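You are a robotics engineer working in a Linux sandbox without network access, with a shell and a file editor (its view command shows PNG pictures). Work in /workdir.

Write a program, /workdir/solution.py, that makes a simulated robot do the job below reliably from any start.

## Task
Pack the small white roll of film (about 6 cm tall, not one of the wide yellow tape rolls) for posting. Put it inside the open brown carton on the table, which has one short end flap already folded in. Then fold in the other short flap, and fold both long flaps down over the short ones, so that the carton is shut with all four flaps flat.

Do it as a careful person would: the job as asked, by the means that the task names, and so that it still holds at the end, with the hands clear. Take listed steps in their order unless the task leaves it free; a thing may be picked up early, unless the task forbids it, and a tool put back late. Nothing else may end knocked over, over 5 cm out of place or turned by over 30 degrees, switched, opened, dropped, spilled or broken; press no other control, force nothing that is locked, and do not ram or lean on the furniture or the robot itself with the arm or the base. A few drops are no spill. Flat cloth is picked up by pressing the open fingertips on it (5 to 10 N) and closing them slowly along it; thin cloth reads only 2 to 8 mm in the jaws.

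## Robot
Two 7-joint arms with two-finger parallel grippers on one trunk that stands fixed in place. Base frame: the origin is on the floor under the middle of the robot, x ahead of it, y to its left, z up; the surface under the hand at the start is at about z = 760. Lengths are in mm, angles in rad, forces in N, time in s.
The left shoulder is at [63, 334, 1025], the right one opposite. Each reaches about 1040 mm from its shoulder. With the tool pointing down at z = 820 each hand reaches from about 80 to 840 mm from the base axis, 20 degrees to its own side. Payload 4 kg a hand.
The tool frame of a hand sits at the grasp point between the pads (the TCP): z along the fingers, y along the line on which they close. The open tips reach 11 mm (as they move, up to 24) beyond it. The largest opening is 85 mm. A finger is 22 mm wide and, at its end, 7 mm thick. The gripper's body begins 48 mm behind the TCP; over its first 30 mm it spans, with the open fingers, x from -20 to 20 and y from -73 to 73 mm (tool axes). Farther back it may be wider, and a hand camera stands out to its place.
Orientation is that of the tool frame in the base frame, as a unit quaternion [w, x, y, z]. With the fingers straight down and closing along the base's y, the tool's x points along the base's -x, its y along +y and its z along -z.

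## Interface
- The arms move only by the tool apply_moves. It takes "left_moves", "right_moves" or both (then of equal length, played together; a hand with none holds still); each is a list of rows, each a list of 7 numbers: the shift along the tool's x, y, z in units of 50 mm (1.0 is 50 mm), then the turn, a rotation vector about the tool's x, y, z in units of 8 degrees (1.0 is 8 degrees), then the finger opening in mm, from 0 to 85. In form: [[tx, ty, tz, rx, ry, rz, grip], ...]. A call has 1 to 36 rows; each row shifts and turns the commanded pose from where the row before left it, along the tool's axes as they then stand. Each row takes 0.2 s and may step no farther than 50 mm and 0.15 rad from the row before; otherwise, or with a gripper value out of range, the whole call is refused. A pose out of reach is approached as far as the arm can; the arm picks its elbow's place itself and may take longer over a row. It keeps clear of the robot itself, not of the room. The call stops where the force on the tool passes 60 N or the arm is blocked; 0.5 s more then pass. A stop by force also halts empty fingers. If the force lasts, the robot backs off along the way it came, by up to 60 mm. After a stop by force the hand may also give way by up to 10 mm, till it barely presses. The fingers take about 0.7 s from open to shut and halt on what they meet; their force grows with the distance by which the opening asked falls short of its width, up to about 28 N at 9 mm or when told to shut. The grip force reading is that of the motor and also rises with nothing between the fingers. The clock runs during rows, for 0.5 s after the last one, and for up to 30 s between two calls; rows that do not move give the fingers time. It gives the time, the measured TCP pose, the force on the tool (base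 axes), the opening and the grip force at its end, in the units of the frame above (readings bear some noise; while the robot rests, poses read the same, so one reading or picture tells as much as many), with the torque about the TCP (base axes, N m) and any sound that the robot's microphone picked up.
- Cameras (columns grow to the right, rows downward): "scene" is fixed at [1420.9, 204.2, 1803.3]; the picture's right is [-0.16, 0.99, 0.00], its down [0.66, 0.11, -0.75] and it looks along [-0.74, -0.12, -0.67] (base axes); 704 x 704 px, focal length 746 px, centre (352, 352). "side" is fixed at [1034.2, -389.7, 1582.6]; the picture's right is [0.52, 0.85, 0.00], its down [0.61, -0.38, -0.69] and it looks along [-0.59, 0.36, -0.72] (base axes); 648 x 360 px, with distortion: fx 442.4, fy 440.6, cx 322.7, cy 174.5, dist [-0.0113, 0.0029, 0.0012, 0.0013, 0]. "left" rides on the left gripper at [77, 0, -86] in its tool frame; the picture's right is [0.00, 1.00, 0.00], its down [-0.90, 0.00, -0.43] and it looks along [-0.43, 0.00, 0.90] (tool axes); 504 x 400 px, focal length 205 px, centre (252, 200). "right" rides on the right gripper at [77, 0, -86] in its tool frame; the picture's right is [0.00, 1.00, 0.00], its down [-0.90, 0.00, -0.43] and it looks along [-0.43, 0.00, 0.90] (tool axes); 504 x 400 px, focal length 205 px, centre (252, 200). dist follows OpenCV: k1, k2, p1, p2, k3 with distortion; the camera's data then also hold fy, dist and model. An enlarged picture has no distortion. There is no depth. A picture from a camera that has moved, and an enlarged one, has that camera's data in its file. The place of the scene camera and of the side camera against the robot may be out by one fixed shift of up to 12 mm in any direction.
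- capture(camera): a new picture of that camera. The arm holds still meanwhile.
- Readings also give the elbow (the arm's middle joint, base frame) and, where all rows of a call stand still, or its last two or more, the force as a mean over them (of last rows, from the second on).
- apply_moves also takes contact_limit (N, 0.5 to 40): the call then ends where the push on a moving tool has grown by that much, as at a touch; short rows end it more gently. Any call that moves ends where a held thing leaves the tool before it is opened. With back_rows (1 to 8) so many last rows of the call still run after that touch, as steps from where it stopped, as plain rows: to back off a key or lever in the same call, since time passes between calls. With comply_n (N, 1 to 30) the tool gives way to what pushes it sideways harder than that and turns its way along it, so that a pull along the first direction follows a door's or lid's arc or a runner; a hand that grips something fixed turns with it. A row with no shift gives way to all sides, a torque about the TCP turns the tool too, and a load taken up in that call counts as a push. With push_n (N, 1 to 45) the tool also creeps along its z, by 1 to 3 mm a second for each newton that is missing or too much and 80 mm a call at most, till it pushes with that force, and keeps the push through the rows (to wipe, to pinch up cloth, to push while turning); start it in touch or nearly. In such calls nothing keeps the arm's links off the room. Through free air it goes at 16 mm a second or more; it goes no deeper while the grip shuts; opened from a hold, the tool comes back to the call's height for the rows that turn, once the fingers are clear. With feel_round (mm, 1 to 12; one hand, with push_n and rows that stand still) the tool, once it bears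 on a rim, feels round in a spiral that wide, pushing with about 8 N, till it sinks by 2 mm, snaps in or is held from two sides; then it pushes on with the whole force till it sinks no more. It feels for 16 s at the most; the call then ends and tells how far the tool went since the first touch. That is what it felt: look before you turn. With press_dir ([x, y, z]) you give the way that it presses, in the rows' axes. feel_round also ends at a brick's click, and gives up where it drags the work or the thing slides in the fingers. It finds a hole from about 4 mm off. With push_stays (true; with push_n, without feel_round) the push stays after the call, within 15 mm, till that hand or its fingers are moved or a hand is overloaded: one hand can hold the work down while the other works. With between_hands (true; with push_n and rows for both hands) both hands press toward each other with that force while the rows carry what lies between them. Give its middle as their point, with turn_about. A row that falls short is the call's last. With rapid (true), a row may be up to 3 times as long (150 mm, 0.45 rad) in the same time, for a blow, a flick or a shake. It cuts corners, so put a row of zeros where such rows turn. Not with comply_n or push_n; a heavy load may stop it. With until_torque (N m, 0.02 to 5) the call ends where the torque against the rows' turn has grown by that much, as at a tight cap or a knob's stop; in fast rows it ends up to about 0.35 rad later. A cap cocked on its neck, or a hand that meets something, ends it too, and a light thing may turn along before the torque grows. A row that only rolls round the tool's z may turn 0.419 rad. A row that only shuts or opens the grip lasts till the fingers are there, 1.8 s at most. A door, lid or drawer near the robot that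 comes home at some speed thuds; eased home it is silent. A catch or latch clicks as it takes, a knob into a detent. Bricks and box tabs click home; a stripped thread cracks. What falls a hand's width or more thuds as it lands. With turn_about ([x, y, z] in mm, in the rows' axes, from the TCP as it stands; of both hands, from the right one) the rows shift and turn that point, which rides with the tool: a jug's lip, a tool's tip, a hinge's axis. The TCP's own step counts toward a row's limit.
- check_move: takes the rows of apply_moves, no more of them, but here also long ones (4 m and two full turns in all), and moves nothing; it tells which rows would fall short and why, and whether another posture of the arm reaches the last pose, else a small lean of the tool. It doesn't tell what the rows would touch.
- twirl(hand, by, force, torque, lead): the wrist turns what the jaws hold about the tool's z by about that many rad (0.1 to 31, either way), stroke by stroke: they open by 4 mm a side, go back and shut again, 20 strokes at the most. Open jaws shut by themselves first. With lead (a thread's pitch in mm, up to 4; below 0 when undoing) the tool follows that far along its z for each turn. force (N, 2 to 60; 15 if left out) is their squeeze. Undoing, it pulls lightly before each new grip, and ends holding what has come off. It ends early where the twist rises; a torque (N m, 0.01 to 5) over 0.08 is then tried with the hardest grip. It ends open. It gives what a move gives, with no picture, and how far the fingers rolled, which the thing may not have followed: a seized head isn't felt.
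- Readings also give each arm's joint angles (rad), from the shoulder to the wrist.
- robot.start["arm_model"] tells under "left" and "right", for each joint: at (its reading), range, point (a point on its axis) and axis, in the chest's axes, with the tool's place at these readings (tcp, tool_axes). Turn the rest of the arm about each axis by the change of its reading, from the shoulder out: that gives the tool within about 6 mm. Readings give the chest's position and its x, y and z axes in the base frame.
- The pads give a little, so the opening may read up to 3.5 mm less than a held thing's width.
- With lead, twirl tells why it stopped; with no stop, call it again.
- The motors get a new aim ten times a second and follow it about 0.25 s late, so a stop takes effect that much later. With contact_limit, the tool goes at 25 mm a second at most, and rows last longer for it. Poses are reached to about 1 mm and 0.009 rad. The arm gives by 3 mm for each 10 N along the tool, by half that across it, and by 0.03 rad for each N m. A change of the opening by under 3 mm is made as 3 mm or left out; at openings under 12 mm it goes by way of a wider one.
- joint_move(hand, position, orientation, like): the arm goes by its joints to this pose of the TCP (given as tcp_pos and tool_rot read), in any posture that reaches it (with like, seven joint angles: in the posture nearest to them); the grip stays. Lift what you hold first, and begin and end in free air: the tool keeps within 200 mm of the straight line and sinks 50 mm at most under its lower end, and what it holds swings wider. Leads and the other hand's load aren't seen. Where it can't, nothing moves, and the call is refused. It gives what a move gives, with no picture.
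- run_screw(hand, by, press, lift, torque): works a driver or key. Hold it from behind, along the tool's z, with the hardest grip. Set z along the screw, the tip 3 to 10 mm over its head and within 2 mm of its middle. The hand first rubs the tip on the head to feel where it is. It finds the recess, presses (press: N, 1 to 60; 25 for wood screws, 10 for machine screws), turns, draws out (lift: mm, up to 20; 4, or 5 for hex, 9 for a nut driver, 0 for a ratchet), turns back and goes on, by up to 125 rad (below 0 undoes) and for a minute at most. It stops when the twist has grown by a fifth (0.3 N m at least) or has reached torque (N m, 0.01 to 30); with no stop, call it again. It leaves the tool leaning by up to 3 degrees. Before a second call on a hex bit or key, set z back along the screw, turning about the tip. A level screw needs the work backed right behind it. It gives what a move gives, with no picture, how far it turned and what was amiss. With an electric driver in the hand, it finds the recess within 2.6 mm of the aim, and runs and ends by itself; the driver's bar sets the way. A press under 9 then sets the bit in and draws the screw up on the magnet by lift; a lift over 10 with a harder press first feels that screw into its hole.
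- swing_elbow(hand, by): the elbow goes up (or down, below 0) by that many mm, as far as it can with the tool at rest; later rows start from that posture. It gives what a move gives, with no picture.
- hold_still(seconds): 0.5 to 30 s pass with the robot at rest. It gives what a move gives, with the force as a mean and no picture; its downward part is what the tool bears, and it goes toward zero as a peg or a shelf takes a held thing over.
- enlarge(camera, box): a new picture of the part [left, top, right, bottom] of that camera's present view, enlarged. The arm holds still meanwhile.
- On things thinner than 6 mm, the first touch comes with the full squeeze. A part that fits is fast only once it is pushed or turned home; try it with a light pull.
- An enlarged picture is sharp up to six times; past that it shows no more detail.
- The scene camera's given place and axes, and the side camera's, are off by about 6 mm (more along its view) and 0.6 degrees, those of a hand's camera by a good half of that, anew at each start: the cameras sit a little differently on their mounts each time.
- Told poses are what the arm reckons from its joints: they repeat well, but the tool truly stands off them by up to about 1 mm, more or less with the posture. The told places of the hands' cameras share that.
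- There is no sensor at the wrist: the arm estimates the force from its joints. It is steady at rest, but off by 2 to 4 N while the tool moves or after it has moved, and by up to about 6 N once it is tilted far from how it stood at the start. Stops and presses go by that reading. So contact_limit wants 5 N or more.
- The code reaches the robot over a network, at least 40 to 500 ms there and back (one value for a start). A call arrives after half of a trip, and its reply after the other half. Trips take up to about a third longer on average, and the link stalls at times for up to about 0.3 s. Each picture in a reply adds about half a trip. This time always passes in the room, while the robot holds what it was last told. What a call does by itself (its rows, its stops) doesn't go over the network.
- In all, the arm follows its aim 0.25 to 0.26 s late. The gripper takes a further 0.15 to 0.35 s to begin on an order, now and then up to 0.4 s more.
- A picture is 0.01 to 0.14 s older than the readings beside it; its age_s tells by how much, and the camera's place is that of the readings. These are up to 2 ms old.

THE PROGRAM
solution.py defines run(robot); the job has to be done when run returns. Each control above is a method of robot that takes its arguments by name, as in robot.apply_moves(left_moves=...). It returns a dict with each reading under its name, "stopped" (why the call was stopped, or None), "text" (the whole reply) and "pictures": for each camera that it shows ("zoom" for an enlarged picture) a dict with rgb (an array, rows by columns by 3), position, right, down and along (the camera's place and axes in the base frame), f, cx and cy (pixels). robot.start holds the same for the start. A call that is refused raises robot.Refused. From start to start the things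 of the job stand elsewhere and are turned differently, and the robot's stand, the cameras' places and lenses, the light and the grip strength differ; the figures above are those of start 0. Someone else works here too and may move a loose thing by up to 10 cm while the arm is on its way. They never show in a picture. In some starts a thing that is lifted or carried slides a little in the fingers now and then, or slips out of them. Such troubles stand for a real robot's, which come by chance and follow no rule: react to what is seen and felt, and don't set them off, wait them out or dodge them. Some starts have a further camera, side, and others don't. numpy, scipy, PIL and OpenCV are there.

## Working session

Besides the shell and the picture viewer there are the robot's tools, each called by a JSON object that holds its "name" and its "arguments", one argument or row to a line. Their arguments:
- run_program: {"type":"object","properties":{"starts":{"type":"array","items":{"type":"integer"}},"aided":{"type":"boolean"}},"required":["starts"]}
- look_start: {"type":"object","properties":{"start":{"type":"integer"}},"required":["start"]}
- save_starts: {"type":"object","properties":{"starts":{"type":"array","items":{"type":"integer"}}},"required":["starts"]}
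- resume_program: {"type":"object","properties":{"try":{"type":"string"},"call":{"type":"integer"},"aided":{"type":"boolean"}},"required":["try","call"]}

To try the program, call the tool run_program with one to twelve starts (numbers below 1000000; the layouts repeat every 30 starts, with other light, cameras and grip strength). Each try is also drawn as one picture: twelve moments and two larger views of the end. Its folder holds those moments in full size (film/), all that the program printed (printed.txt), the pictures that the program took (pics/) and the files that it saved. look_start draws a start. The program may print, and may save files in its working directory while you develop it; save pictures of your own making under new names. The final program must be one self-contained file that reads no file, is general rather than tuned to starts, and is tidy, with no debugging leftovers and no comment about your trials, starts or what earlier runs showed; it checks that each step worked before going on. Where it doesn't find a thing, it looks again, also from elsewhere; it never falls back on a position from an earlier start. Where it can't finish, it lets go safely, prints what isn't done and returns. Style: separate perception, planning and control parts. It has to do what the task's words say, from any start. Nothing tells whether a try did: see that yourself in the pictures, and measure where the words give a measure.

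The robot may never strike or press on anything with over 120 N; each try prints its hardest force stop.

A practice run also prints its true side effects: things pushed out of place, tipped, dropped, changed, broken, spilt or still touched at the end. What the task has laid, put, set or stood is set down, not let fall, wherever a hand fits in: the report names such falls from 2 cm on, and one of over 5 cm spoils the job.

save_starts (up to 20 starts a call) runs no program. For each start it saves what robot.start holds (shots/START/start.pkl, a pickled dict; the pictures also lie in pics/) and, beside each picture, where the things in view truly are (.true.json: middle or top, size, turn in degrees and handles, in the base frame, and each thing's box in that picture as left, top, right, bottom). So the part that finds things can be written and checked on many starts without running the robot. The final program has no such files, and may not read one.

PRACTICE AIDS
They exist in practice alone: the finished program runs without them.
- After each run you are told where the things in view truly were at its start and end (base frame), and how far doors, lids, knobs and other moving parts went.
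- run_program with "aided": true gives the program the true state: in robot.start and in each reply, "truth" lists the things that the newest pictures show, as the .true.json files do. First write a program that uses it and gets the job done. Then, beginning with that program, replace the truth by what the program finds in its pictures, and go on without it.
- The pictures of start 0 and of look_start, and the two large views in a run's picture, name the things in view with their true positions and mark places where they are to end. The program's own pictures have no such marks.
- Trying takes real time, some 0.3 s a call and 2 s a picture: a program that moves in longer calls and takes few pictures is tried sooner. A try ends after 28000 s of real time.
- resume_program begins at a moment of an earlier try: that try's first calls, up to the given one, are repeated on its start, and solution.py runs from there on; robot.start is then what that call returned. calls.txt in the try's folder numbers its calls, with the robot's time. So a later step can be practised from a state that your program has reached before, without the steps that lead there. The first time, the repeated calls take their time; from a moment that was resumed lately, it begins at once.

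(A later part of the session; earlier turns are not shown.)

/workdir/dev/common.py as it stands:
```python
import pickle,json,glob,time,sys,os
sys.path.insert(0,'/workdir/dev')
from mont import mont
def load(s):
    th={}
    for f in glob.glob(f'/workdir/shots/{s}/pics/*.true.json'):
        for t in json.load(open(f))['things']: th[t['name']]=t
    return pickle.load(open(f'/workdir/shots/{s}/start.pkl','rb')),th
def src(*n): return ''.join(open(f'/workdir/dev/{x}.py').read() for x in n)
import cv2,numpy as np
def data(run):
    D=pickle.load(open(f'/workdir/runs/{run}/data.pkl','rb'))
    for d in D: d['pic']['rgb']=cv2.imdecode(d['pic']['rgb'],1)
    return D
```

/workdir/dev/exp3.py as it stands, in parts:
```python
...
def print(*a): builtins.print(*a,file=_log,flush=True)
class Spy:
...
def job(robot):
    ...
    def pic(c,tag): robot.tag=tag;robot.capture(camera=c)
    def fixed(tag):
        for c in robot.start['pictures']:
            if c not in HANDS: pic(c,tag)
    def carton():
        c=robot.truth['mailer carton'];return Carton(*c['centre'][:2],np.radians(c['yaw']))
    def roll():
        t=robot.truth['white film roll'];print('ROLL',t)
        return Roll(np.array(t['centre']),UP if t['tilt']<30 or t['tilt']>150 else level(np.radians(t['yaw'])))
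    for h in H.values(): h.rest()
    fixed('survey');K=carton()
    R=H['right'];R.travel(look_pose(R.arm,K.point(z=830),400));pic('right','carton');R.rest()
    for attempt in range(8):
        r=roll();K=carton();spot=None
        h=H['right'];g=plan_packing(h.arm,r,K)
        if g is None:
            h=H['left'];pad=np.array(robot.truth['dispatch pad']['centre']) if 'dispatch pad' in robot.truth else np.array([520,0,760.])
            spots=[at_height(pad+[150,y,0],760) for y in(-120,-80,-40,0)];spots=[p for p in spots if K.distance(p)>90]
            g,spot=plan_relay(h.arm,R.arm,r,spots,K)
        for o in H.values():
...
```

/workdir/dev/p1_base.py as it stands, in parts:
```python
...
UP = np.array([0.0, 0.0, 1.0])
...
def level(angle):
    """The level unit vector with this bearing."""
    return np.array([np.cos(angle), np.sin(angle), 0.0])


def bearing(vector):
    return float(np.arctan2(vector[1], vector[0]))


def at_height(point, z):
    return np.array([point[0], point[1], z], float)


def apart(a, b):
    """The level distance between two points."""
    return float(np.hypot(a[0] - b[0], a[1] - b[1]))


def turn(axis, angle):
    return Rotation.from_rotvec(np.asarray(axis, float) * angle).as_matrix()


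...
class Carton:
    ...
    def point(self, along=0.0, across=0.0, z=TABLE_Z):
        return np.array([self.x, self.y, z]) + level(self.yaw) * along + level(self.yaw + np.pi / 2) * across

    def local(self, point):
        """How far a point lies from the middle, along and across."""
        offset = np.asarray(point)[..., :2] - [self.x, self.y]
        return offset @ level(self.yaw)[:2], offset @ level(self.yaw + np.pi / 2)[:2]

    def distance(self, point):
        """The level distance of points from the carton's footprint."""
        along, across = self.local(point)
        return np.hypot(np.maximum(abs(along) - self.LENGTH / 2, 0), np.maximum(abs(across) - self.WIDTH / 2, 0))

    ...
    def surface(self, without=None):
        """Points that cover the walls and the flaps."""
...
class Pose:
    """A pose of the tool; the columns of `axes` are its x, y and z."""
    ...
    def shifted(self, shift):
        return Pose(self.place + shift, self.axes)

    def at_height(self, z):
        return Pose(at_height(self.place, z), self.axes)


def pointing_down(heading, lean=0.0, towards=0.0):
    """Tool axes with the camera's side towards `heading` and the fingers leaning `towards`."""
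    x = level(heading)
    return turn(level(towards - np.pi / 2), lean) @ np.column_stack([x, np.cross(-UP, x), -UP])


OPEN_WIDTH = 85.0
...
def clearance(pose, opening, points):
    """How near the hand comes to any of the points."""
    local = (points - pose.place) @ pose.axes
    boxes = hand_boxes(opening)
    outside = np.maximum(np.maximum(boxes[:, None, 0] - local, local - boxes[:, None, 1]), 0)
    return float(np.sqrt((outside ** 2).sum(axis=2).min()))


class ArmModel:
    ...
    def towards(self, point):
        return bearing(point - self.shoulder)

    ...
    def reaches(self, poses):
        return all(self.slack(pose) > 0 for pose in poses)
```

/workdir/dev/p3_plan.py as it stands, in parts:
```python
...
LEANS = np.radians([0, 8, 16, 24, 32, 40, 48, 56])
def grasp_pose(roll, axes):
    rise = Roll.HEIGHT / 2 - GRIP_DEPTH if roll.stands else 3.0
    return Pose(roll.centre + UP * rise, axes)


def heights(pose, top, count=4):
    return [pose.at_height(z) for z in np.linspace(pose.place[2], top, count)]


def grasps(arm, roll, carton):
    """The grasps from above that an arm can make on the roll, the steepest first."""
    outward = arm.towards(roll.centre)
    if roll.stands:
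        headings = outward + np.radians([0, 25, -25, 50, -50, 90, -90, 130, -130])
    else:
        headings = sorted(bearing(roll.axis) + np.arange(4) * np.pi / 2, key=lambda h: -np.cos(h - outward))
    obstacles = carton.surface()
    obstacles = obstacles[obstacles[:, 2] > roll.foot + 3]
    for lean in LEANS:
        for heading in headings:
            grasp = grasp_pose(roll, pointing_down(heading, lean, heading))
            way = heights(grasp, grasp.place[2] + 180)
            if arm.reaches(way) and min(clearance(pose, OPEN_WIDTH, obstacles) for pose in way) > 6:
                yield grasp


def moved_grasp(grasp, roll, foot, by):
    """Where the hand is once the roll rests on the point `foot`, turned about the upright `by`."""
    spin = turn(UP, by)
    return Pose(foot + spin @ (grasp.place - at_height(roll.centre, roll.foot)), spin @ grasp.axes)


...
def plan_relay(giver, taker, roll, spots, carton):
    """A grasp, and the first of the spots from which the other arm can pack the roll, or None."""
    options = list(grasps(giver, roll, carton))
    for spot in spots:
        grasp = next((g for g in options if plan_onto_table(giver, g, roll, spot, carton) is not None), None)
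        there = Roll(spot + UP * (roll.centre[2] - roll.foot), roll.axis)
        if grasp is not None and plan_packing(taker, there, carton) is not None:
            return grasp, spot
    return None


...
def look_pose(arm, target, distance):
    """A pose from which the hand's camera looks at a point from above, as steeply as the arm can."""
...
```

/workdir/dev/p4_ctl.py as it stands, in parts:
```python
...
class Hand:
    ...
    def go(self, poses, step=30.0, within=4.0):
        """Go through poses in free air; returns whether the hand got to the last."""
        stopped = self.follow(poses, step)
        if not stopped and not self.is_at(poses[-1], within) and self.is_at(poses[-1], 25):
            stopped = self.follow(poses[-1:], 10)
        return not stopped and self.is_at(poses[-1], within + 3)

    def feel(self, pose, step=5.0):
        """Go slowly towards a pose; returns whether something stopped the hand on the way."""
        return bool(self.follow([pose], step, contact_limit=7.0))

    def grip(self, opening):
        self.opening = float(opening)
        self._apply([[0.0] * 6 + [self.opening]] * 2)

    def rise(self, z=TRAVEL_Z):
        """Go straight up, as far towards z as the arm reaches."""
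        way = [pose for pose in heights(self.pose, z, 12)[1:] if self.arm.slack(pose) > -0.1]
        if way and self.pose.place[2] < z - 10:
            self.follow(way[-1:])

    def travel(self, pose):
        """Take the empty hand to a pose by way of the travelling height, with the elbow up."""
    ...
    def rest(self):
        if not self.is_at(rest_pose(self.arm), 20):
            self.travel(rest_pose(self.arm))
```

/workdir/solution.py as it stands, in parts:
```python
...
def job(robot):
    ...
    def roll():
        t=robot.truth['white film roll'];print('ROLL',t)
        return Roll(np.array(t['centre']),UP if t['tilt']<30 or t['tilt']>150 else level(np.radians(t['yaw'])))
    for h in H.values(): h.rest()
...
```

View /workdir/dev/a.png

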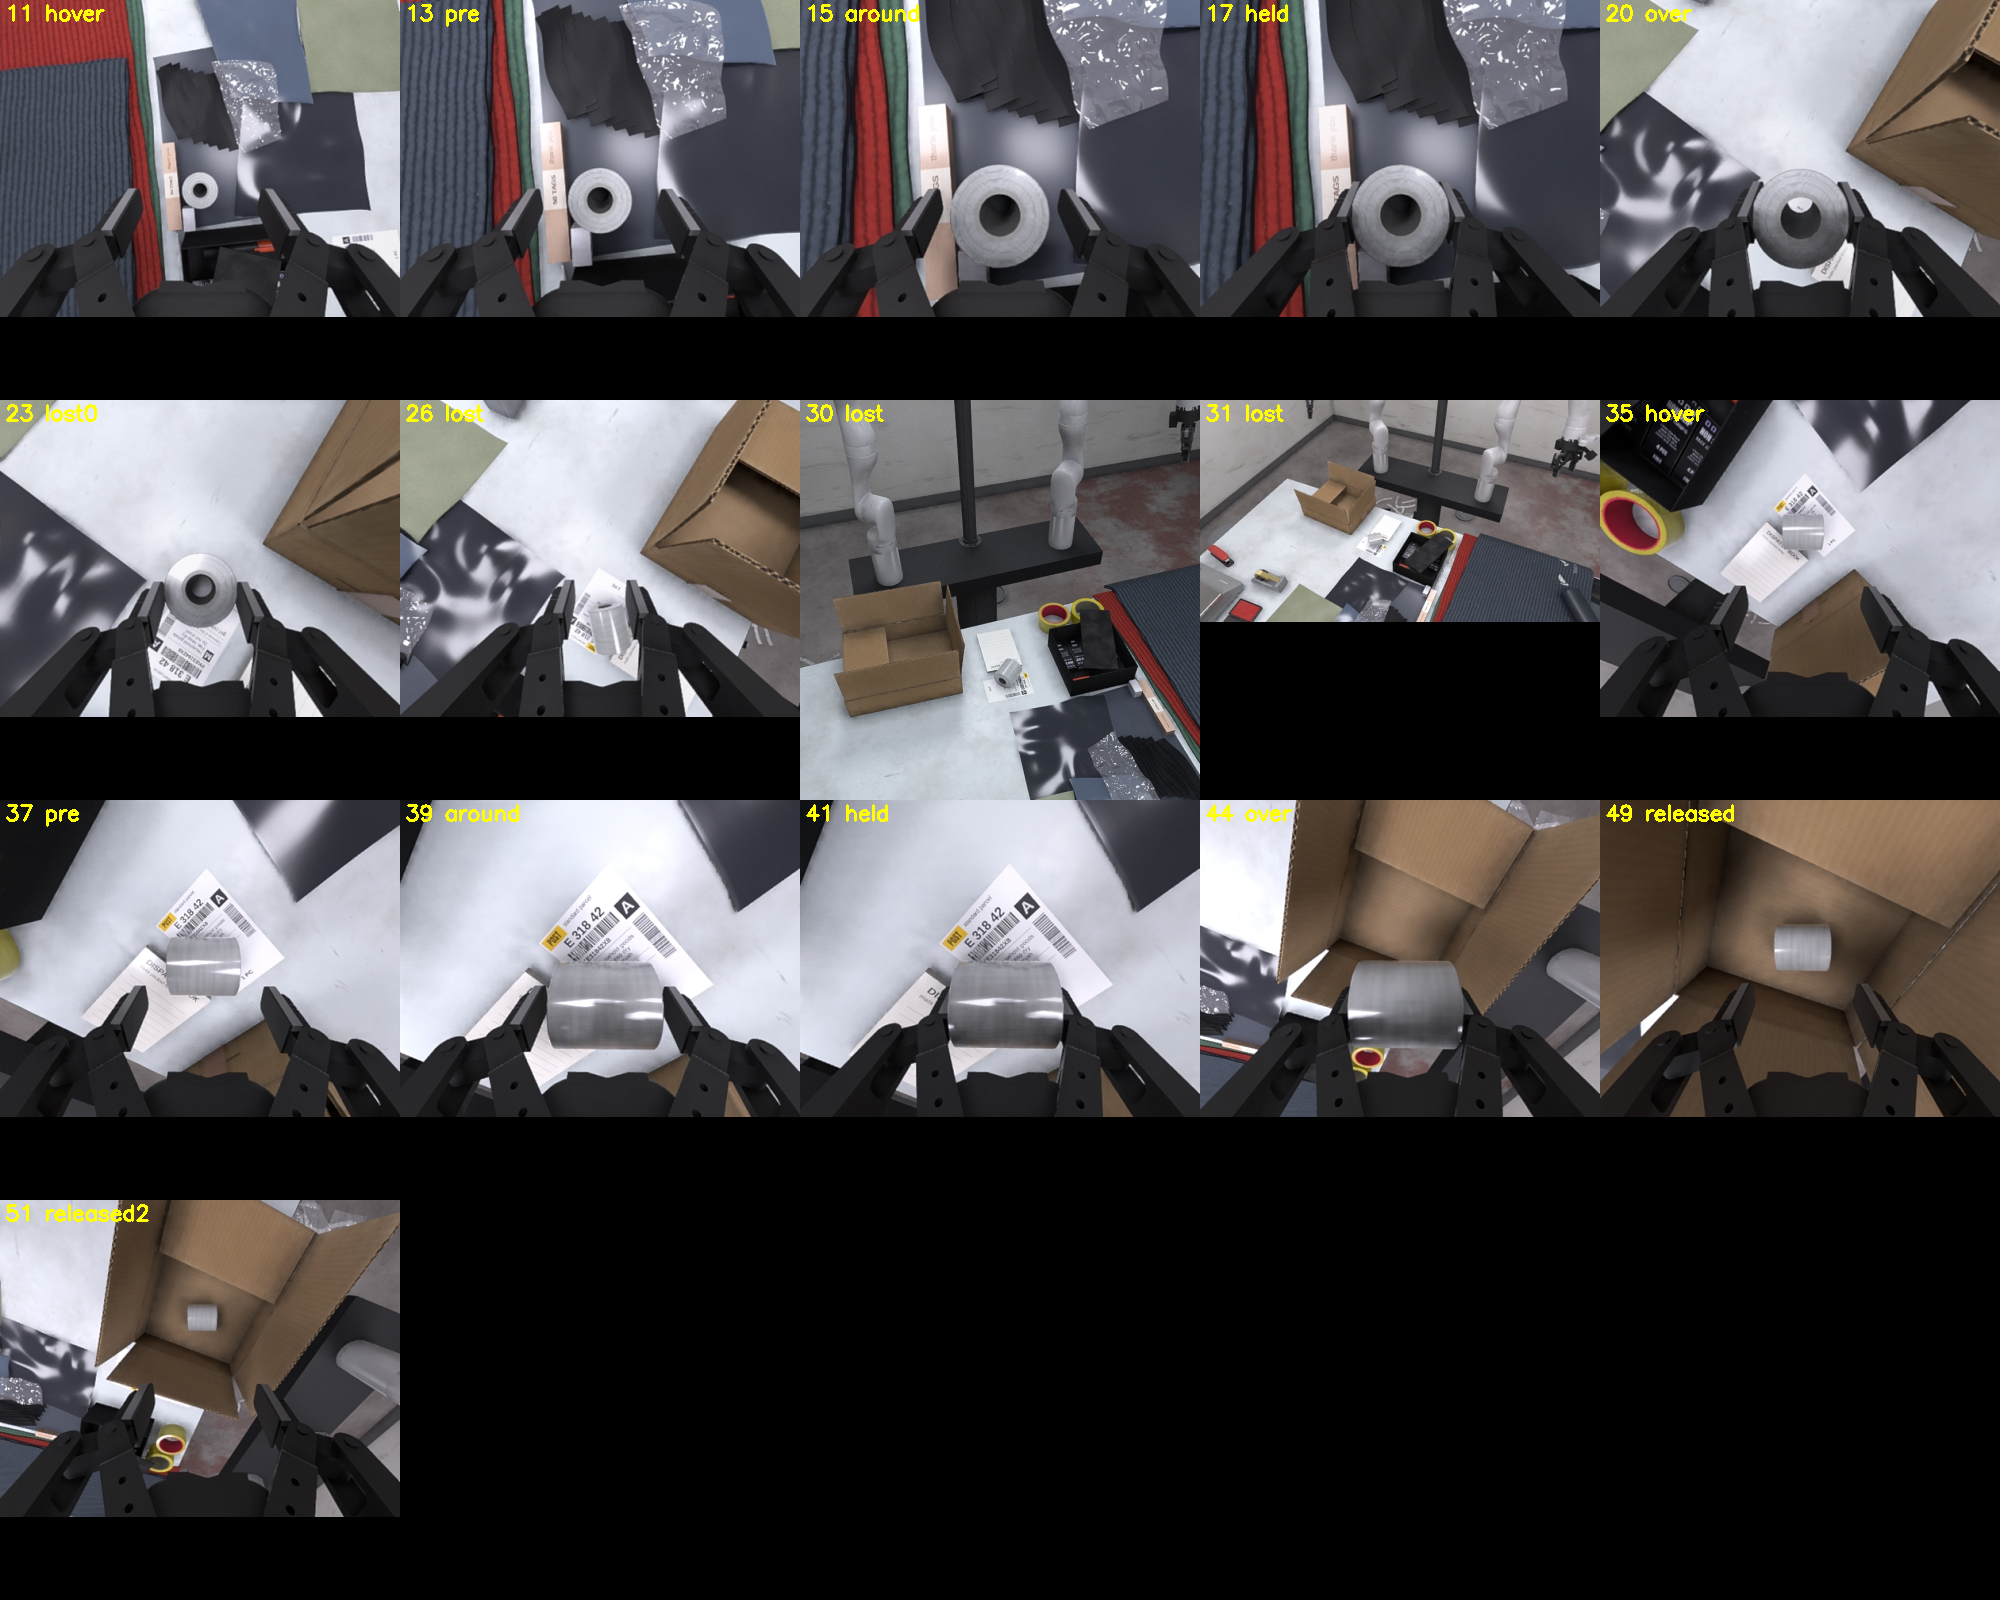

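```bash
cd /workdir; grep ROLL runs/006_start10/log.txt | tail -1; cd dev; python3 - <<'E'
from common import *
d=[d for d in data('006_start10') if d['n']==35][0];print(np.degrees(np.arctan2(*d['pic']['right'][1::-1])))
s=open('exp3.py').read()
s=s[:s.index("    R=H['right'];R.travel")]+'''    rng=np.random.default_rng(int(abs(K.x*7+K.y)))
    goals=[]
    for i in range(9):
        r=roll();K=carton()
        opts=[(apart(h.arm.shoulder,r.centre),n,next(grasps(h.arm,r,K),None)) for n,h in H.items()]
        opts=sorted([o for o in opts if o[2] is not None],key=lambda o:o[0])
        if not opts or r.centre[2]<700: print('no grasp');break
        h=H[opts[0][1]];g=opts[0][2]
        for o in H.values():
            if o is not h: o.rest()
        h.grip(85)
        lp=look_pose(h.arm,r.centre+[*rng.normal(0,70,2),0],400)
        if lp: h.travel(lp);pic(h.side,'search')
        e=np.array([*rng.normal(0,8,2),0])
        h.travel(g.shifted(UP*170+e));pic(h.side,'hover');h.go([g.shifted(UP*60+e/3)]);pic(h.side,'pre');h.go([g.shifted(UP*50)]);h.feel(g);pic(h.side,'around');h.grip(40);pic(h.side,'held')
        if h.width<50: print('miss');h.grip(85);h.rise();continue
        for t in range(300):
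            p=np.array([rng.uniform(480,850),rng.uniform(-450,350),760.])
            if h.side=='right' and i>=5 and t<100: p=K.point(rng.choice([-60,90]),rng.uniform(-30,30));p[2]=766 if K.local(p)[0]<0 else 834
            elif K.distance(p)<100 or (p[0]<740 and p[1]>20): continue
            az=h.arm.towards(p);lean0=np.arccos(-g.axes[2,2])
            if K.distance(p)==0: P=Pose(p+UP*75,pointing_down(az,0.05,az))
            else: P=Pose(p+UP*rng.uniform(70,110),pointing_down(az+rng.uniform(-.6,.6),lean0+(0.75 if r.stands else 0.1),az))
            if h.arm.reaches(heights(P,1040)) and min(clearance(q,80,K.surface()) for q in heights(P,1040,8))>10: break
        else: P=g.shifted(UP*60)
        h.go([g.at_height(1040)]);h.go([P.at_height(1040)]);pic(h.side,'over');h.go([P]);h.grip(85);robot.hold_still(seconds=3);h.rise();pic(h.side,'lost');h.rest();fixed('lost')
'''
open('exp4.py','w').write(s)
E
cd ..; cat dev/p1_base.py dev/p3_plan.py dev/p4_ctl.py dev/exp4.py > solution.py
```

```text
ROLL {'name': 'white film roll', 'centre': [629.0, -78.0, 789.0], 'size': [58.0, 57.0, 62.0], 'yaw': -139.0, 'tilt': 90, 'foot_top_z': [760.0, 818.0]}
-49.01835909569697
```

{"name": "run_program", "arguments": {
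  "starts": [17,18,20,21],
  "aided": true
}}

```text
start 17: the program ran to its end; ended at 54 s after 28 calls; force stops 0; side effects: none; picture: runs/007_start17/film.png
truly, at the start (base frame, mm): white film roll middle [678.0, 415.0, 792.0], turned -90.0 degrees; mailer carton middle [535.0, -356.0, 796.0], turned -100.0 degrees; mailer carton left flap middle [564.0, -199.0, 893.0], turned to 7.0 degrees (shut -90.0, open 60.0); mailer carton front flap middle [409.0, -333.0, 897.0], turned to 6.0 degrees (shut -90.0, open 60.0); mailer carton back flap middle [659.0, -379.0, 898.0], turned to 4.0 degrees (shut -90.0, open 60.0); mailer carton right flap middle [518.0, -446.0, 832.0], turned to -90.0 degrees (shut -90.0, open 60.0); shipping label middle [505.0, 115.0, 761.0], its own corners [[464.0, 52.0, 761.0], [540.0, 48.0, 761.0], [546.0, 178.0, 761.0], [470.0, 182.0, 761.0]], 100% lying open; dispatch pad middle [370.0, 130.0, 764.0], turned -94.0 degrees; used dark mailer middle [751.0, 189.0, 765.0], its own corners [[585.0, 90.0, 763.0], [910.0, 50.0, 760.0], [900.0, 285.0, 769.0], [610.0, 360.0, 761.0]], 100% lying open; mat grip pack middle [463.0, 301.0, 776.0], turned -93.0 degrees
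truly, at the end (base frame, mm): white film roll middle [719.0, -200.0, 789.0], turned 76.0 degrees; mailer carton middle [535.0, -356.0, 796.0], turned -100.0 degrees; mailer carton left flap middle [564.0, -199.0, 893.0], turned to 7.0 degrees (shut -90.0, open 60.0); mailer carton front flap middle [409.0, -333.0, 897.0], turned to 6.0 degrees (shut -90.0, open 60.0); mailer carton back flap middle [659.0, -379.0, 898.0], turned to 4.0 degrees (shut -90.0, open 60.0); yellow parcel tape middle [336.0, 434.0, 784.0], turned -90.0 degrees; black divider board middle [472.0, 397.0, 835.0], turned -112.0 degrees
truly, parts that move: mailer carton left flap turns from -90 (shut) to 60 (open) degrees: 7 at the start, 7 to 7 on the way, 7 at the end; mailer carton front flap turns from -90 (shut) to 60 (open) degrees: 6 at the start, 6 to 6 on the way, 6 at the end; mailer carton back flap turns from -90 (shut) to 60 (open) degrees: 4 at the start, 4 to 4 on the way, 4 at the end; mailer carton right flap turns from -90 (shut) to 60 (open) degrees: -90 at the start, -90 to -90 on the way, -90 at the end; stapler arm turns from 0 (shut) to 9 (open) degrees: -0 at the start, -0 to -0 on the way, -0 at the end; parcel scale tare button slides from 0 (shut) to 2 (open) mm: -0 at the start, -0 to -0 on the way, -0 at the end

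start 18: the program ran to its end; ended at 303 s after 227 calls; force stops 0; side effects: none; picture: runs/007_start18/film.png
truly, at the start (base frame, mm): white film roll middle [778.0, 215.0, 792.0], turned -90.0 degrees; mailer carton middle [550.0, -377.0, 796.0], turned 39.0 degrees; mailer carton left flap middle [426.0, -478.0, 893.0], turned to 7.0 degrees (shut -90.0, open 60.0); mailer carton front flap middle [631.0, -476.0, 897.0], turned to 6.0 degrees (shut -90.0, open 60.0); mailer carton back flap middle [470.0, -279.0, 898.0], turned to 4.0 degrees (shut -90.0, open 60.0); dispatch pad middle [470.0, -70.0, 764.0], turned -94.0 degrees; amber parcel tape middle [418.0, 129.0, 782.0], turned -90.0 degrees
truly, at the end (base frame, mm): white film roll middle [775.0, 198.0, 792.0], turned -87.0 degrees; mailer carton middle [550.0, -377.0, 796.0], turned 39.0 degrees; mailer carton left flap middle [426.0, -478.0, 893.0], turned to 7.0 degrees (shut -90.0, open 60.0); mailer carton front flap middle [631.0, -476.0, 897.0], turned to 6.0 degrees (shut -90.0, open 60.0); mailer carton back flap middle [470.0, -279.0, 898.0], turned to 4.0 degrees (shut -90.0, open 60.0)
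truly, parts that move: mailer carton left flap turns from -90 (shut) to 60 (open) degrees: 7 at the start, 7 to 7 on the way, 7 at the end; mailer carton front flap turns from -90 (shut) to 60 (open) degrees: 6 at the start, 6 to 6 on the way, 6 at the end; mailer carton back flap turns from -90 (shut) to 60 (open) degrees: 4 at the start, 4 to 4 on the way, 4 at the end

start 20: the program ran to its end; ended at 376 s after 227 calls; force stops 0; side effects: none; picture: runs/007_start20/film.png
truly, at the start (base frame, mm): white film roll middle [778.0, 215.0, 792.0], turned -90.0 degrees; mailer carton middle [490.0, -364.0, 796.0], turned 114.0 degrees; mailer carton left flap middle [554.0, -510.0, 893.0], turned to 7.0 degrees (shut -90.0, open 60.0); mailer carton front flap middle [608.0, -312.0, 897.0], turned to 6.0 degrees (shut -90.0, open 60.0); mailer carton back flap middle [374.0, -415.0, 898.0], turned to 4.0 degrees (shut -90.0, open 60.0); mailer carton right flap middle [453.0, -281.0, 832.0], turned to -90.0 degrees (shut -90.0, open 60.0); dispatch pad middle [470.0, -70.0, 764.0], turned -94.0 degrees; black divider board middle [572.0, 197.0, 835.0], turned -111.0 degrees; amber parcel tape middle [418.0, 129.0, 782.0], turned -90.0 degrees; mat grip pack middle [563.0, 101.0, 776.0], turned -93.0 degrees; mat grip pack middle [561.0, 146.0, 776.0], turned -93.0 degrees; shipping label middle [605.0, -85.0, 761.0], its own corners [[564.0, -148.0, 761.0], [640.0, -152.0, 761.0], [646.0, -22.0, 761.0], [570.0, -18.0, 761.0]], 100% lying open; mat grip pack middle [569.0, 145.0, 768.0], turned -93.0 degrees; black grip box middle [597.0, 167.0, 797.0], turned -93.0 degrees; mat grip pack middle [571.0, 190.0, 776.0], turned -93.0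 degrees; yellow parcel tape middle [436.0, 234.0, 784.0], turned -90.0 degrees
truly, at the end (base frame, mm): white film roll middle [799.0, 219.0, 799.0], turned -77.0 degrees; mailer carton middle [490.0, -364.0, 796.0], turned 114.0 degrees; mailer carton left flap middle [554.0, -510.0, 893.0], turned to 7.0 degrees (shut -90.0, open 60.0); mailer carton front flap middle [608.0, -312.0, 897.0], turned to 6.0 degrees (shut -90.0, open 60.0); mailer carton back flap middle [374.0, -415.0, 898.0], turned to 4.0 degrees (shut -90.0, open 60.0)
truly, parts that move: mailer carton left flap turns from -90 (shut) to 60 (open) degrees: 7 at the start, 7 to 7 on the way, 7 at the end; mailer carton front flap turns from -90 (shut) to 60 (open) degrees: 6 at the start, 6 to 6 on the way, 6 at the end; mailer carton back flap turns from -90 (shut) to 60 (open) degrees: 4 at the start, 4 to 4 on the way, 4 at the end; mailer carton right flap turns from -90 (shut) to 60 (open) degrees: -90 at the start, -90 to -90 on the way, -90 at the end

start 21: the program ran to its end; ended at 399 s after 226 calls; force stops 0; side effects: none; picture: runs/007_start21/film.png
truly, at the start (base frame, mm): white film roll middle [828.0, 315.0, 792.0], turned -90.0 degrees; mailer carton middle [567.0, -462.0, 796.0], turned -20.0 degrees; mailer carton left flap middle [417.0, -408.0, 893.0], turned to 7.0 degrees (shut -90.0, open 60.0); mailer carton front flap middle [524.0, -583.0, 897.0], turned to 6.0 degrees (shut -90.0, open 60.0); mailer carton back flap middle [610.0, -343.0, 898.0], turned to 4.0 degrees (shut -90.0, open 60.0); dispatch pad middle [520.0, 30.0, 764.0], turned -94.0 degrees; shipping label middle [655.0, 15.0, 761.0], its own corners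 [[614.0, -48.0, 761.0], [690.0, -52.0, 761.0], [696.0, 78.0, 761.0], [620.0, 82.0, 761.0]], 100% lying open; mailer carton right flap middle [653.0, -493.0, 832.0], turned to -90.0 degrees (shut -90.0, open 60.0); mat grip pack middle [613.0, 201.0, 776.0], turned -93.0 degrees; amber parcel tape middle [468.0, 229.0, 782.0], turned -90.0 degrees; black divider board middle [622.0, 297.0, 835.0], turned -111.0 degrees; mat grip pack middle [611.0, 246.0, 776.0], turned -93.0 degrees; mat grip pack middle [619.0, 245.0, 768.0], turned -93.0 degrees; black grip box middle [647.0, 267.0, 797.0], turned -93.0 degrees; mat grip pack middle [621.0, 290.0, 776.0], turned -93.0 degrees; orange crayon marker middle [709.0, 256.0, 774.0], turned 177.0 degrees
truly, at the end (base frame, mm): white film roll middle [847.0, 311.0, 792.0], turned -76.0 degrees; mailer carton middle [567.0, -462.0, 796.0], turned -20.0 degrees; mailer carton left flap middle [417.0, -408.0, 893.0], turned to 7.0 degrees (shut -90.0, open 60.0); mailer carton front flap middle [524.0, -583.0, 897.0], turned to 6.0 degrees (shut -90.0, open 60.0); mailer carton back flap middle [610.0, -343.0, 898.0], turned to 4.0 degrees (shut -90.0, open 60.0)
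truly, parts that move: mailer carton left flap turns from -90 (shut) to 60 (open) degrees: 7 at the start, 7 to 7 on the way, 7 at the end; mailer carton front flap turns from -90 (shut) to 60 (open) degrees: 6 at the start, 6 to 6 on the way, 6 at the end; mailer carton back flap turns from -90 (shut) to 60 (open) degrees: 4 at the start, 4 to 4 on the way, 4 at the end; mailer carton right flap turns from -90 (shut) to 60 (open) degrees: -90 at the start, -90 to -90 on the way, -90 at the end
```

```bash
cd /workdir/dev; python3 - <<'E'
s=open('p3_plan.py').read()
old=s[s.index("def grasps("):s.index("def moved_grasp")]
new='''def grasp_axes(roll, outward):
    """Tool axes that fit the roll, the plainest first."""
    options = []
    for lean in (*LEANS, *-LEANS[1:4]):
        cost = lean if lean >= 0 else 0.7 - lean
        if roll.stands:
            options += [(cost + 0.35 * abs(offset), pointing_down(outward + offset, lean, outward + offset))
                        for offset in np.radians(np.arange(-150, 151, 15))]
            continue
        for quarter in range(4):
            for skew in (0.0, 0.22, -0.22):
                heading = bearing(roll.axis) + quarter * np.pi / 2 + skew
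                offset = np.arccos(np.cos(heading - outward))
                for cant in (0.0, 0.25, -0.25) if quarter % 2 == 0 else (0.0,):
                    axes = turn(level(heading), cant) @ pointing_down(heading, lean, heading)
                    options.append((cost + 0.35 * offset + 3 * abs(skew) + 1.5 * abs(cant), axes))
    return [axes for _, axes in sorted(options, key=lambda option: option[0])]


def grasps(arm, roll, carton, count=12):
    """Grasps from above that an arm can make on the roll, the plainest first; tight ones come last."""
    obstacles = carton.surface()
    obstacles = obstacles[np.linalg.norm(obstacles - roll.centre, axis=1) < 400]
    roomy, tight = [], []
    for axes in grasp_axes(roll, arm.towards(roll.centre)):
        grasp = grasp_pose(roll, axes)
        way = heights(grasp, grasp.place[2] + 180, 6)
        if arm.reaches(way[::5]):
            room = min(clearance(pose, OPEN_WIDTH, obstacles) for pose in way)
            (roomy if room > 12 else tight).append((room, grasp))
        if len(roomy) == count:
            break
    tight.sort(key=lambda option: -option[0])
    return [grasp for room, grasp in roomy + tight if room > 0][:count]


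'''
s=s.replace(old,new).replace("options = list(grasps(giver, roll, carton))","options = grasps(giver, roll, carton)")
open('p3_plan.py','w').write(s)
s=open('p1_base.py').read()
s=s.replace("return float(np.sqrt((outside ** 2).sum(axis=2).min()))","return float(np.sqrt((outside ** 2).sum(axis=2).min(initial=1e6)))")
open('p1_base.py','w').write(s)
s=open('exp4.py').read()
s=s.replace("next(grasps(h.arm,r,K),None)","next(iter(grasps(h.arm,r,K)),None)").replace("level(np.radians(t['yaw']))","level(np.radians(t['yaw']+90))")
s=s.replace("pointing_down(az+rng.uniform(-.6,.6),lean0+(0.75 if r.stands else 0.1),az))","turn(level(az),rng.choice([-1,1])*(0.9 if r.stands else 0.1))@pointing_down(az+rng.uniform(-.3,.3),lean0,az))")
s=s.replace("rng.uniform(70,110)","rng.uniform(90,130)")
open('exp4.py','w').write(s)
E
cd ..; cat dev/p1_base.py dev/p3_plan.py dev/p4_ctl.py dev/exp4.py > solution.py
```

```text
(no output)
```

{"name": "run_program", "arguments": {
  "starts": [17,19,22,23,24],
  "aided": true
}}

```text
start 17: the program ran to its end; ended at 324 s after 211 calls; force stops 0; side effects: none; picture: runs/008_start17/film.png
truly, at the start (base frame, mm): white film roll middle [678.0, 415.0, 792.0], turned -90.0 degrees; mailer carton middle [535.0, -356.0, 796.0], turned -100.0 degrees; mailer carton left flap middle [564.0, -199.0, 893.0], turned to 7.0 degrees (shut -90.0, open 60.0); mailer carton front flap middle [409.0, -333.0, 897.0], turned to 6.0 degrees (shut -90.0, open 60.0); mailer carton back flap middle [659.0, -379.0, 898.0], turned to 4.0 degrees (shut -90.0, open 60.0); mailer carton right flap middle [518.0, -446.0, 832.0], turned to -90.0 degrees (shut -90.0, open 60.0); shipping label middle [505.0, 115.0, 761.0], its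 own corners [[464.0, 52.0, 761.0], [540.0, 48.0, 761.0], [546.0, 178.0, 761.0], [470.0, 182.0, 761.0]], 100% lying open; dispatch pad middle [370.0, 130.0, 764.0], turned -94.0 degrees; used dark mailer middle [751.0, 189.0, 765.0], its own corners [[585.0, 90.0, 763.0], [910.0, 50.0, 760.0], [900.0, 285.0, 769.0], [610.0, 360.0, 761.0]], 100% lying open; mat grip pack middle [463.0, 301.0, 776.0], turned -93.0 degrees
truly, at the end (base frame, mm): white film roll middle [506.0, -443.0, 865.0], turned -120.0 degrees; mailer carton middle [535.0, -356.0, 796.0], turned -100.0 degrees; mailer carton left flap middle [564.0, -200.0, 893.0], turned to 6.0 degrees (shut -90.0, open 60.0); mailer carton front flap middle [409.0, -333.0, 897.0], turned to 6.0 degrees (shut -90.0, open 60.0); mailer carton back flap middle [659.0, -379.0, 898.0], turned to 4.0 degrees (shut -90.0, open 60.0); yellow parcel tape middle [336.0, 434.0, 784.0], turned -90.0 degrees; black divider board middle [472.0, 397.0, 835.0], turned -112.0 degrees
truly, parts that move: mailer carton left flap turns from -90 (shut) to 60 (open) degrees: 7 at the start, 6 to 7 on the way, 6 at the end; mailer carton front flap turns from -90 (shut) to 60 (open) degrees: 6 at the start, 6 to 6 on the way, 6 at the end; mailer carton back flap turns from -90 (shut) to 60 (open) degrees: 4 at the start, 4 to 4 on the way, 4 at the end; mailer carton right flap turns from -90 (shut) to 60 (open) degrees: -90 at the start, -90 to -90 on the way, -90 at the end; stapler arm turns from 0 (shut) to 9 (open) degrees: -0 at the start, -0 to -0 on the way, -0 at the end; parcel scale tare button slides from 0 (shut) to 2 (open) mm: -0 at the start, -0 to -0 on the way, -0 at the end

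start 19: the program ran to its end; ended at 378 s after 224 calls; force stops 0; side effects: none; picture: runs/008_start19/film.png
truly, at the start (base frame, mm): white film roll middle [828.0, 365.0, 792.0], turned -90.0 degrees; mailer carton middle [544.0, -265.0, 796.0], turned 7.0 degrees; mailer carton left flap middle [386.0, -284.0, 893.0], turned to 7.0 degrees (shut -90.0, open 60.0); mailer carton front flap middle [559.0, -393.0, 897.0], turned to 6.0 degrees (shut -90.0, open 60.0); mailer carton back flap middle [529.0, -140.0, 898.0], turned to 4.0 degrees (shut -90.0, open 60.0); dispatch pad middle [520.0, 80.0, 764.0], turned -94.0 degrees; shipping label middle [655.0, 65.0, 761.0], its own corners [[614.0, 2.0, 761.0], [690.0, -2.0, 761.0], [696.0, 128.0, 761.0], [620.0, 132.0, 761.0]], 100% lying open; mailer carton right flap middle [634.0, -255.0, 832.0], turned to -90.0 degrees (shut -90.0, open 60.0); mat grip pack middle [613.0, 251.0, 776.0], turned -93.0 degrees; amber parcel tape middle [468.0, 279.0, 782.0], turned -90.0 degrees; mat grip pack middle [611.0, 296.0, 776.0], turned -93.0 degrees; black divider board middle [622.0, 347.0, 835.0], turned -112.0 degrees; mat grip pack middle [619.0, 295.0, 768.0], turned -93.0 degrees; black grip box middle [647.0, 317.0, 797.0], turned -93.0 degrees; orange crayon marker middle [709.0, 306.0, 774.0], turned 177.0 degrees; mat grip pack middle [621.0, 340.0, 776.0], turned -93.0 degrees
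truly, at the end (base frame, mm): white film roll middle [638.0, -269.0, 863.0], turned 94.0 degrees; mailer carton middle [544.0, -265.0, 796.0], turned 7.0 degrees; mailer carton left flap middle [386.0, -284.0, 893.0], turned to 7.0 degrees (shut -90.0, open 60.0); mailer carton front flap middle [559.0, -393.0, 897.0], turned to 6.0 degrees (shut -90.0, open 60.0); mailer carton back flap middle [529.0, -140.0, 898.0], turned to 4.0 degrees (shut -90.0, open 60.0)
truly, parts that move: mailer carton left flap turns from -90 (shut) to 60 (open) degrees: 7 at the start, 7 to 7 on the way, 7 at the end; mailer carton front flap turns from -90 (shut) to 60 (open) degrees: 6 at the start, 6 to 6 on the way, 6 at the end; mailer carton back flap turns from -90 (shut) to 60 (open) degrees: 4 at the start, 4 to 4 on the way, 4 at the end; mailer carton right flap turns from -90 (shut) to 60 (open) degrees: -90 at the start, -90 to -90 on the way, -90 at the end

start 22: the program ran to its end; ended at 338 s after 223 calls; force stops 0; side effects: none; picture: runs/008_start22/film.png
truly, at the start (base frame, mm): white film roll middle [805.0, 257.0, 792.0], turned -93.0 degrees; mailer carton middle [498.0, -329.0, 796.0], turned -70.0 degrees; mailer carton left flap middle [443.0, -179.0, 893.0], turned to 7.0 degrees (shut -90.0, open 60.0); mailer carton front flap middle [377.0, -373.0, 897.0], turned to 6.0 degrees (shut -90.0, open 60.0); mailer carton back flap middle [616.0, -286.0, 898.0], turned to 4.0 degrees (shut -90.0, open 60.0); black divider board middle [572.0, 247.0, 835.0], turned -112.0 degrees; white ballpoint pen middle [483.0, 341.0, 766.0], turned -93.0 degrees; yellow parcel tape middle [436.0, 284.0, 784.0], turned -90.0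 degrees; mat grip pack middle [570.0, 284.0, 776.0], turned -93.0 degrees; white ballpoint pen middle [633.0, 322.0, 766.0], turned -91.0 degrees; mailer carton right flap middle [529.0, -415.0, 832.0], turned to -90.0 degrees (shut -90.0, open 60.0); mat grip pack middle [571.0, 240.0, 776.0], turned -93.0 degrees; grey doormat middle [669.0, 656.0, 775.0], its own corners [[284.0, 951.0, 730.0], [280.0, 433.0, 731.0], [1063.0, 376.0, 778.0], [1079.0, 861.0, 778.0]], 100% lying open; grey doormat middle [677.0, 652.0, 770.0], its own corners [[291.0, 948.0, 729.0], [285.0, 430.0, 729.0], [1069.0, 375.0, 773.0], [1086.0, 860.0, 773.0]], 100% lying open; black grip box middle [597.0, 217.0, 797.0], turned -93.0 degrees; mat grip pack middle [561.0, 196.0, 776.0], turned -93.0 degrees
truly, at the end (base frame, mm): white film roll middle [504.0, -399.0, 863.0], turned -12.0 degrees; mailer carton middle [496.0, -329.0, 796.0], turned -70.0 degrees; mailer carton left flap middle [441.0, -180.0, 893.0], turned to 7.1 degrees (shut -90.0, open 60.0); mailer carton front flap middle [376.0, -374.0, 897.0], turned to 6.0 degrees (shut -90.0, open 60.0); mailer carton back flap middle [615.0, -286.0, 898.0], turned to 4.1 degrees (shut -90.0, open 60.0)
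truly, parts that move: mailer carton left flap turns from -90 (shut) to 60 (open) degrees: 7 at the start, 7 to 7.1 on the way, 7.1 at the end; mailer carton front flap turns from -90 (shut) to 60 (open) degrees: 6 at the start, 6 to 6 on the way, 6 at the end; mailer carton back flap turns from -90 (shut) to 60 (open) degrees: 4 at the start, 4 to 4.1 on the way, 4.1 at the end; mailer carton right flap turns from -90 (shut) to 60 (open) degrees: -90 at the start, -90 to -90 on the way, -90 at the end

start 23: the program ran to its end; ended at 331 s after 225 calls; force stops 0; side effects: none; picture: runs/008_start23/film.png
truly, at the start (base frame, mm): white film roll middle [828.0, 315.0, 792.0], turned -90.0 degrees; mailer carton middle [718.0, -447.0, 796.0], turned -37.0 degrees; mailer carton left flap middle [590.0, -351.0, 893.0], turned to 7.0 degrees (shut -90.0, open 60.0); mailer carton front flap middle [641.0, -550.0, 897.0], turned to 6.0 degrees (shut -90.0, open 60.0); mailer carton back flap middle [794.0, -346.0, 898.0], turned to 4.0 degrees (shut -90.0, open 60.0); dispatch pad middle [520.0, 30.0, 764.0], turned -94.0 degrees; mailer carton right flap middle [791.0, -502.0, 832.0], turned to -90.0 degrees (shut -90.0, open 60.0)
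truly, at the end (base frame, mm): white film roll middle [662.0, -421.0, 795.0], turned -11.0 degrees; mailer carton middle [718.0, -447.0, 796.0], turned -37.0 degrees; mailer carton left flap middle [590.0, -351.0, 893.0], turned to 7.0 degrees (shut -90.0, open 60.0); mailer carton front flap middle [641.0, -550.0, 897.0], turned to 6.0 degrees (shut -90.0, open 60.0); mailer carton back flap middle [794.0, -346.0, 898.0], turned to 4.0 degrees (shut -90.0, open 60.0)
truly, parts that move: mailer carton left flap turns from -90 (shut) to 60 (open) degrees: 7 at the start, 7 to 7 on the way, 7 at the end; mailer carton front flap turns from -90 (shut) to 60 (open) degrees: 6 at the start, 6 to 6 on the way, 6 at the end; mailer carton back flap turns from -90 (shut) to 60 (open) degrees: 4 at the start, 4 to 4 on the way, 4 at the end; mailer carton right flap turns from -90 (shut) to 60 (open) degrees: -90 at the start, -90 to -90 on the way, -90 at the end; stapler arm turns from 0 (shut) to 9 (open) degrees: -0 at the start, -0 to -0 on the way, -0 at the end

start 24: the program ran to its end; ended at 185 s after 124 calls; force stops 0; side effects: film roll on the floor; picture: runs/008_start24/film.png
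truly, at the start (base frame, mm): white film roll middle [878.0, 265.0, 792.0], turned -90.0 degrees; mailer carton middle [677.0, -464.0, 796.0], turned 11.0 degrees; mailer carton left flap middle [521.0, -496.0, 893.0], turned to 7.0 degrees (shut -90.0, open 60.0); mailer carton front flap middle [702.0, -590.0, 897.0], turned to 6.0 degrees (shut -90.0, open 60.0); mailer carton back flap middle [652.0, -340.0, 898.0], turned to 4.0 degrees (shut -90.0, open 60.0)
truly, at the end (base frame, mm): white film roll middle [11.0, -293.0, 32.0], turned 159.0 degrees; mailer carton middle [677.0, -464.0, 796.0], turned 11.0 degrees; mailer carton left flap middle [521.0, -496.0, 893.0], turned to 7.0 degrees (shut -90.0, open 60.0); mailer carton front flap middle [702.0, -590.0, 897.0], turned to 6.0 degrees (shut -90.0, open 60.0); mailer carton back flap middle [652.0, -340.0, 898.0], turned to 4.0 degrees (shut -90.0, open 60.0)
truly, parts that move: mailer carton left flap turns from -90 (shut) to 60 (open) degrees: 7 at the start, 7 to 7 on the way, 7 at the end; mailer carton front flap turns from -90 (shut) to 60 (open) degrees: 6 at the start, 6 to 6 on the way, 6 at the end; mailer carton back flap turns from -90 (shut) to 60 (open) degrees: 4 at the start, 4 to 4 on the way, 4 at the end; mailer carton right flap turns from -90 (shut) to 60 (open) degrees: -90 at the start, -90 to -90 on the way, -90 at the end
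```

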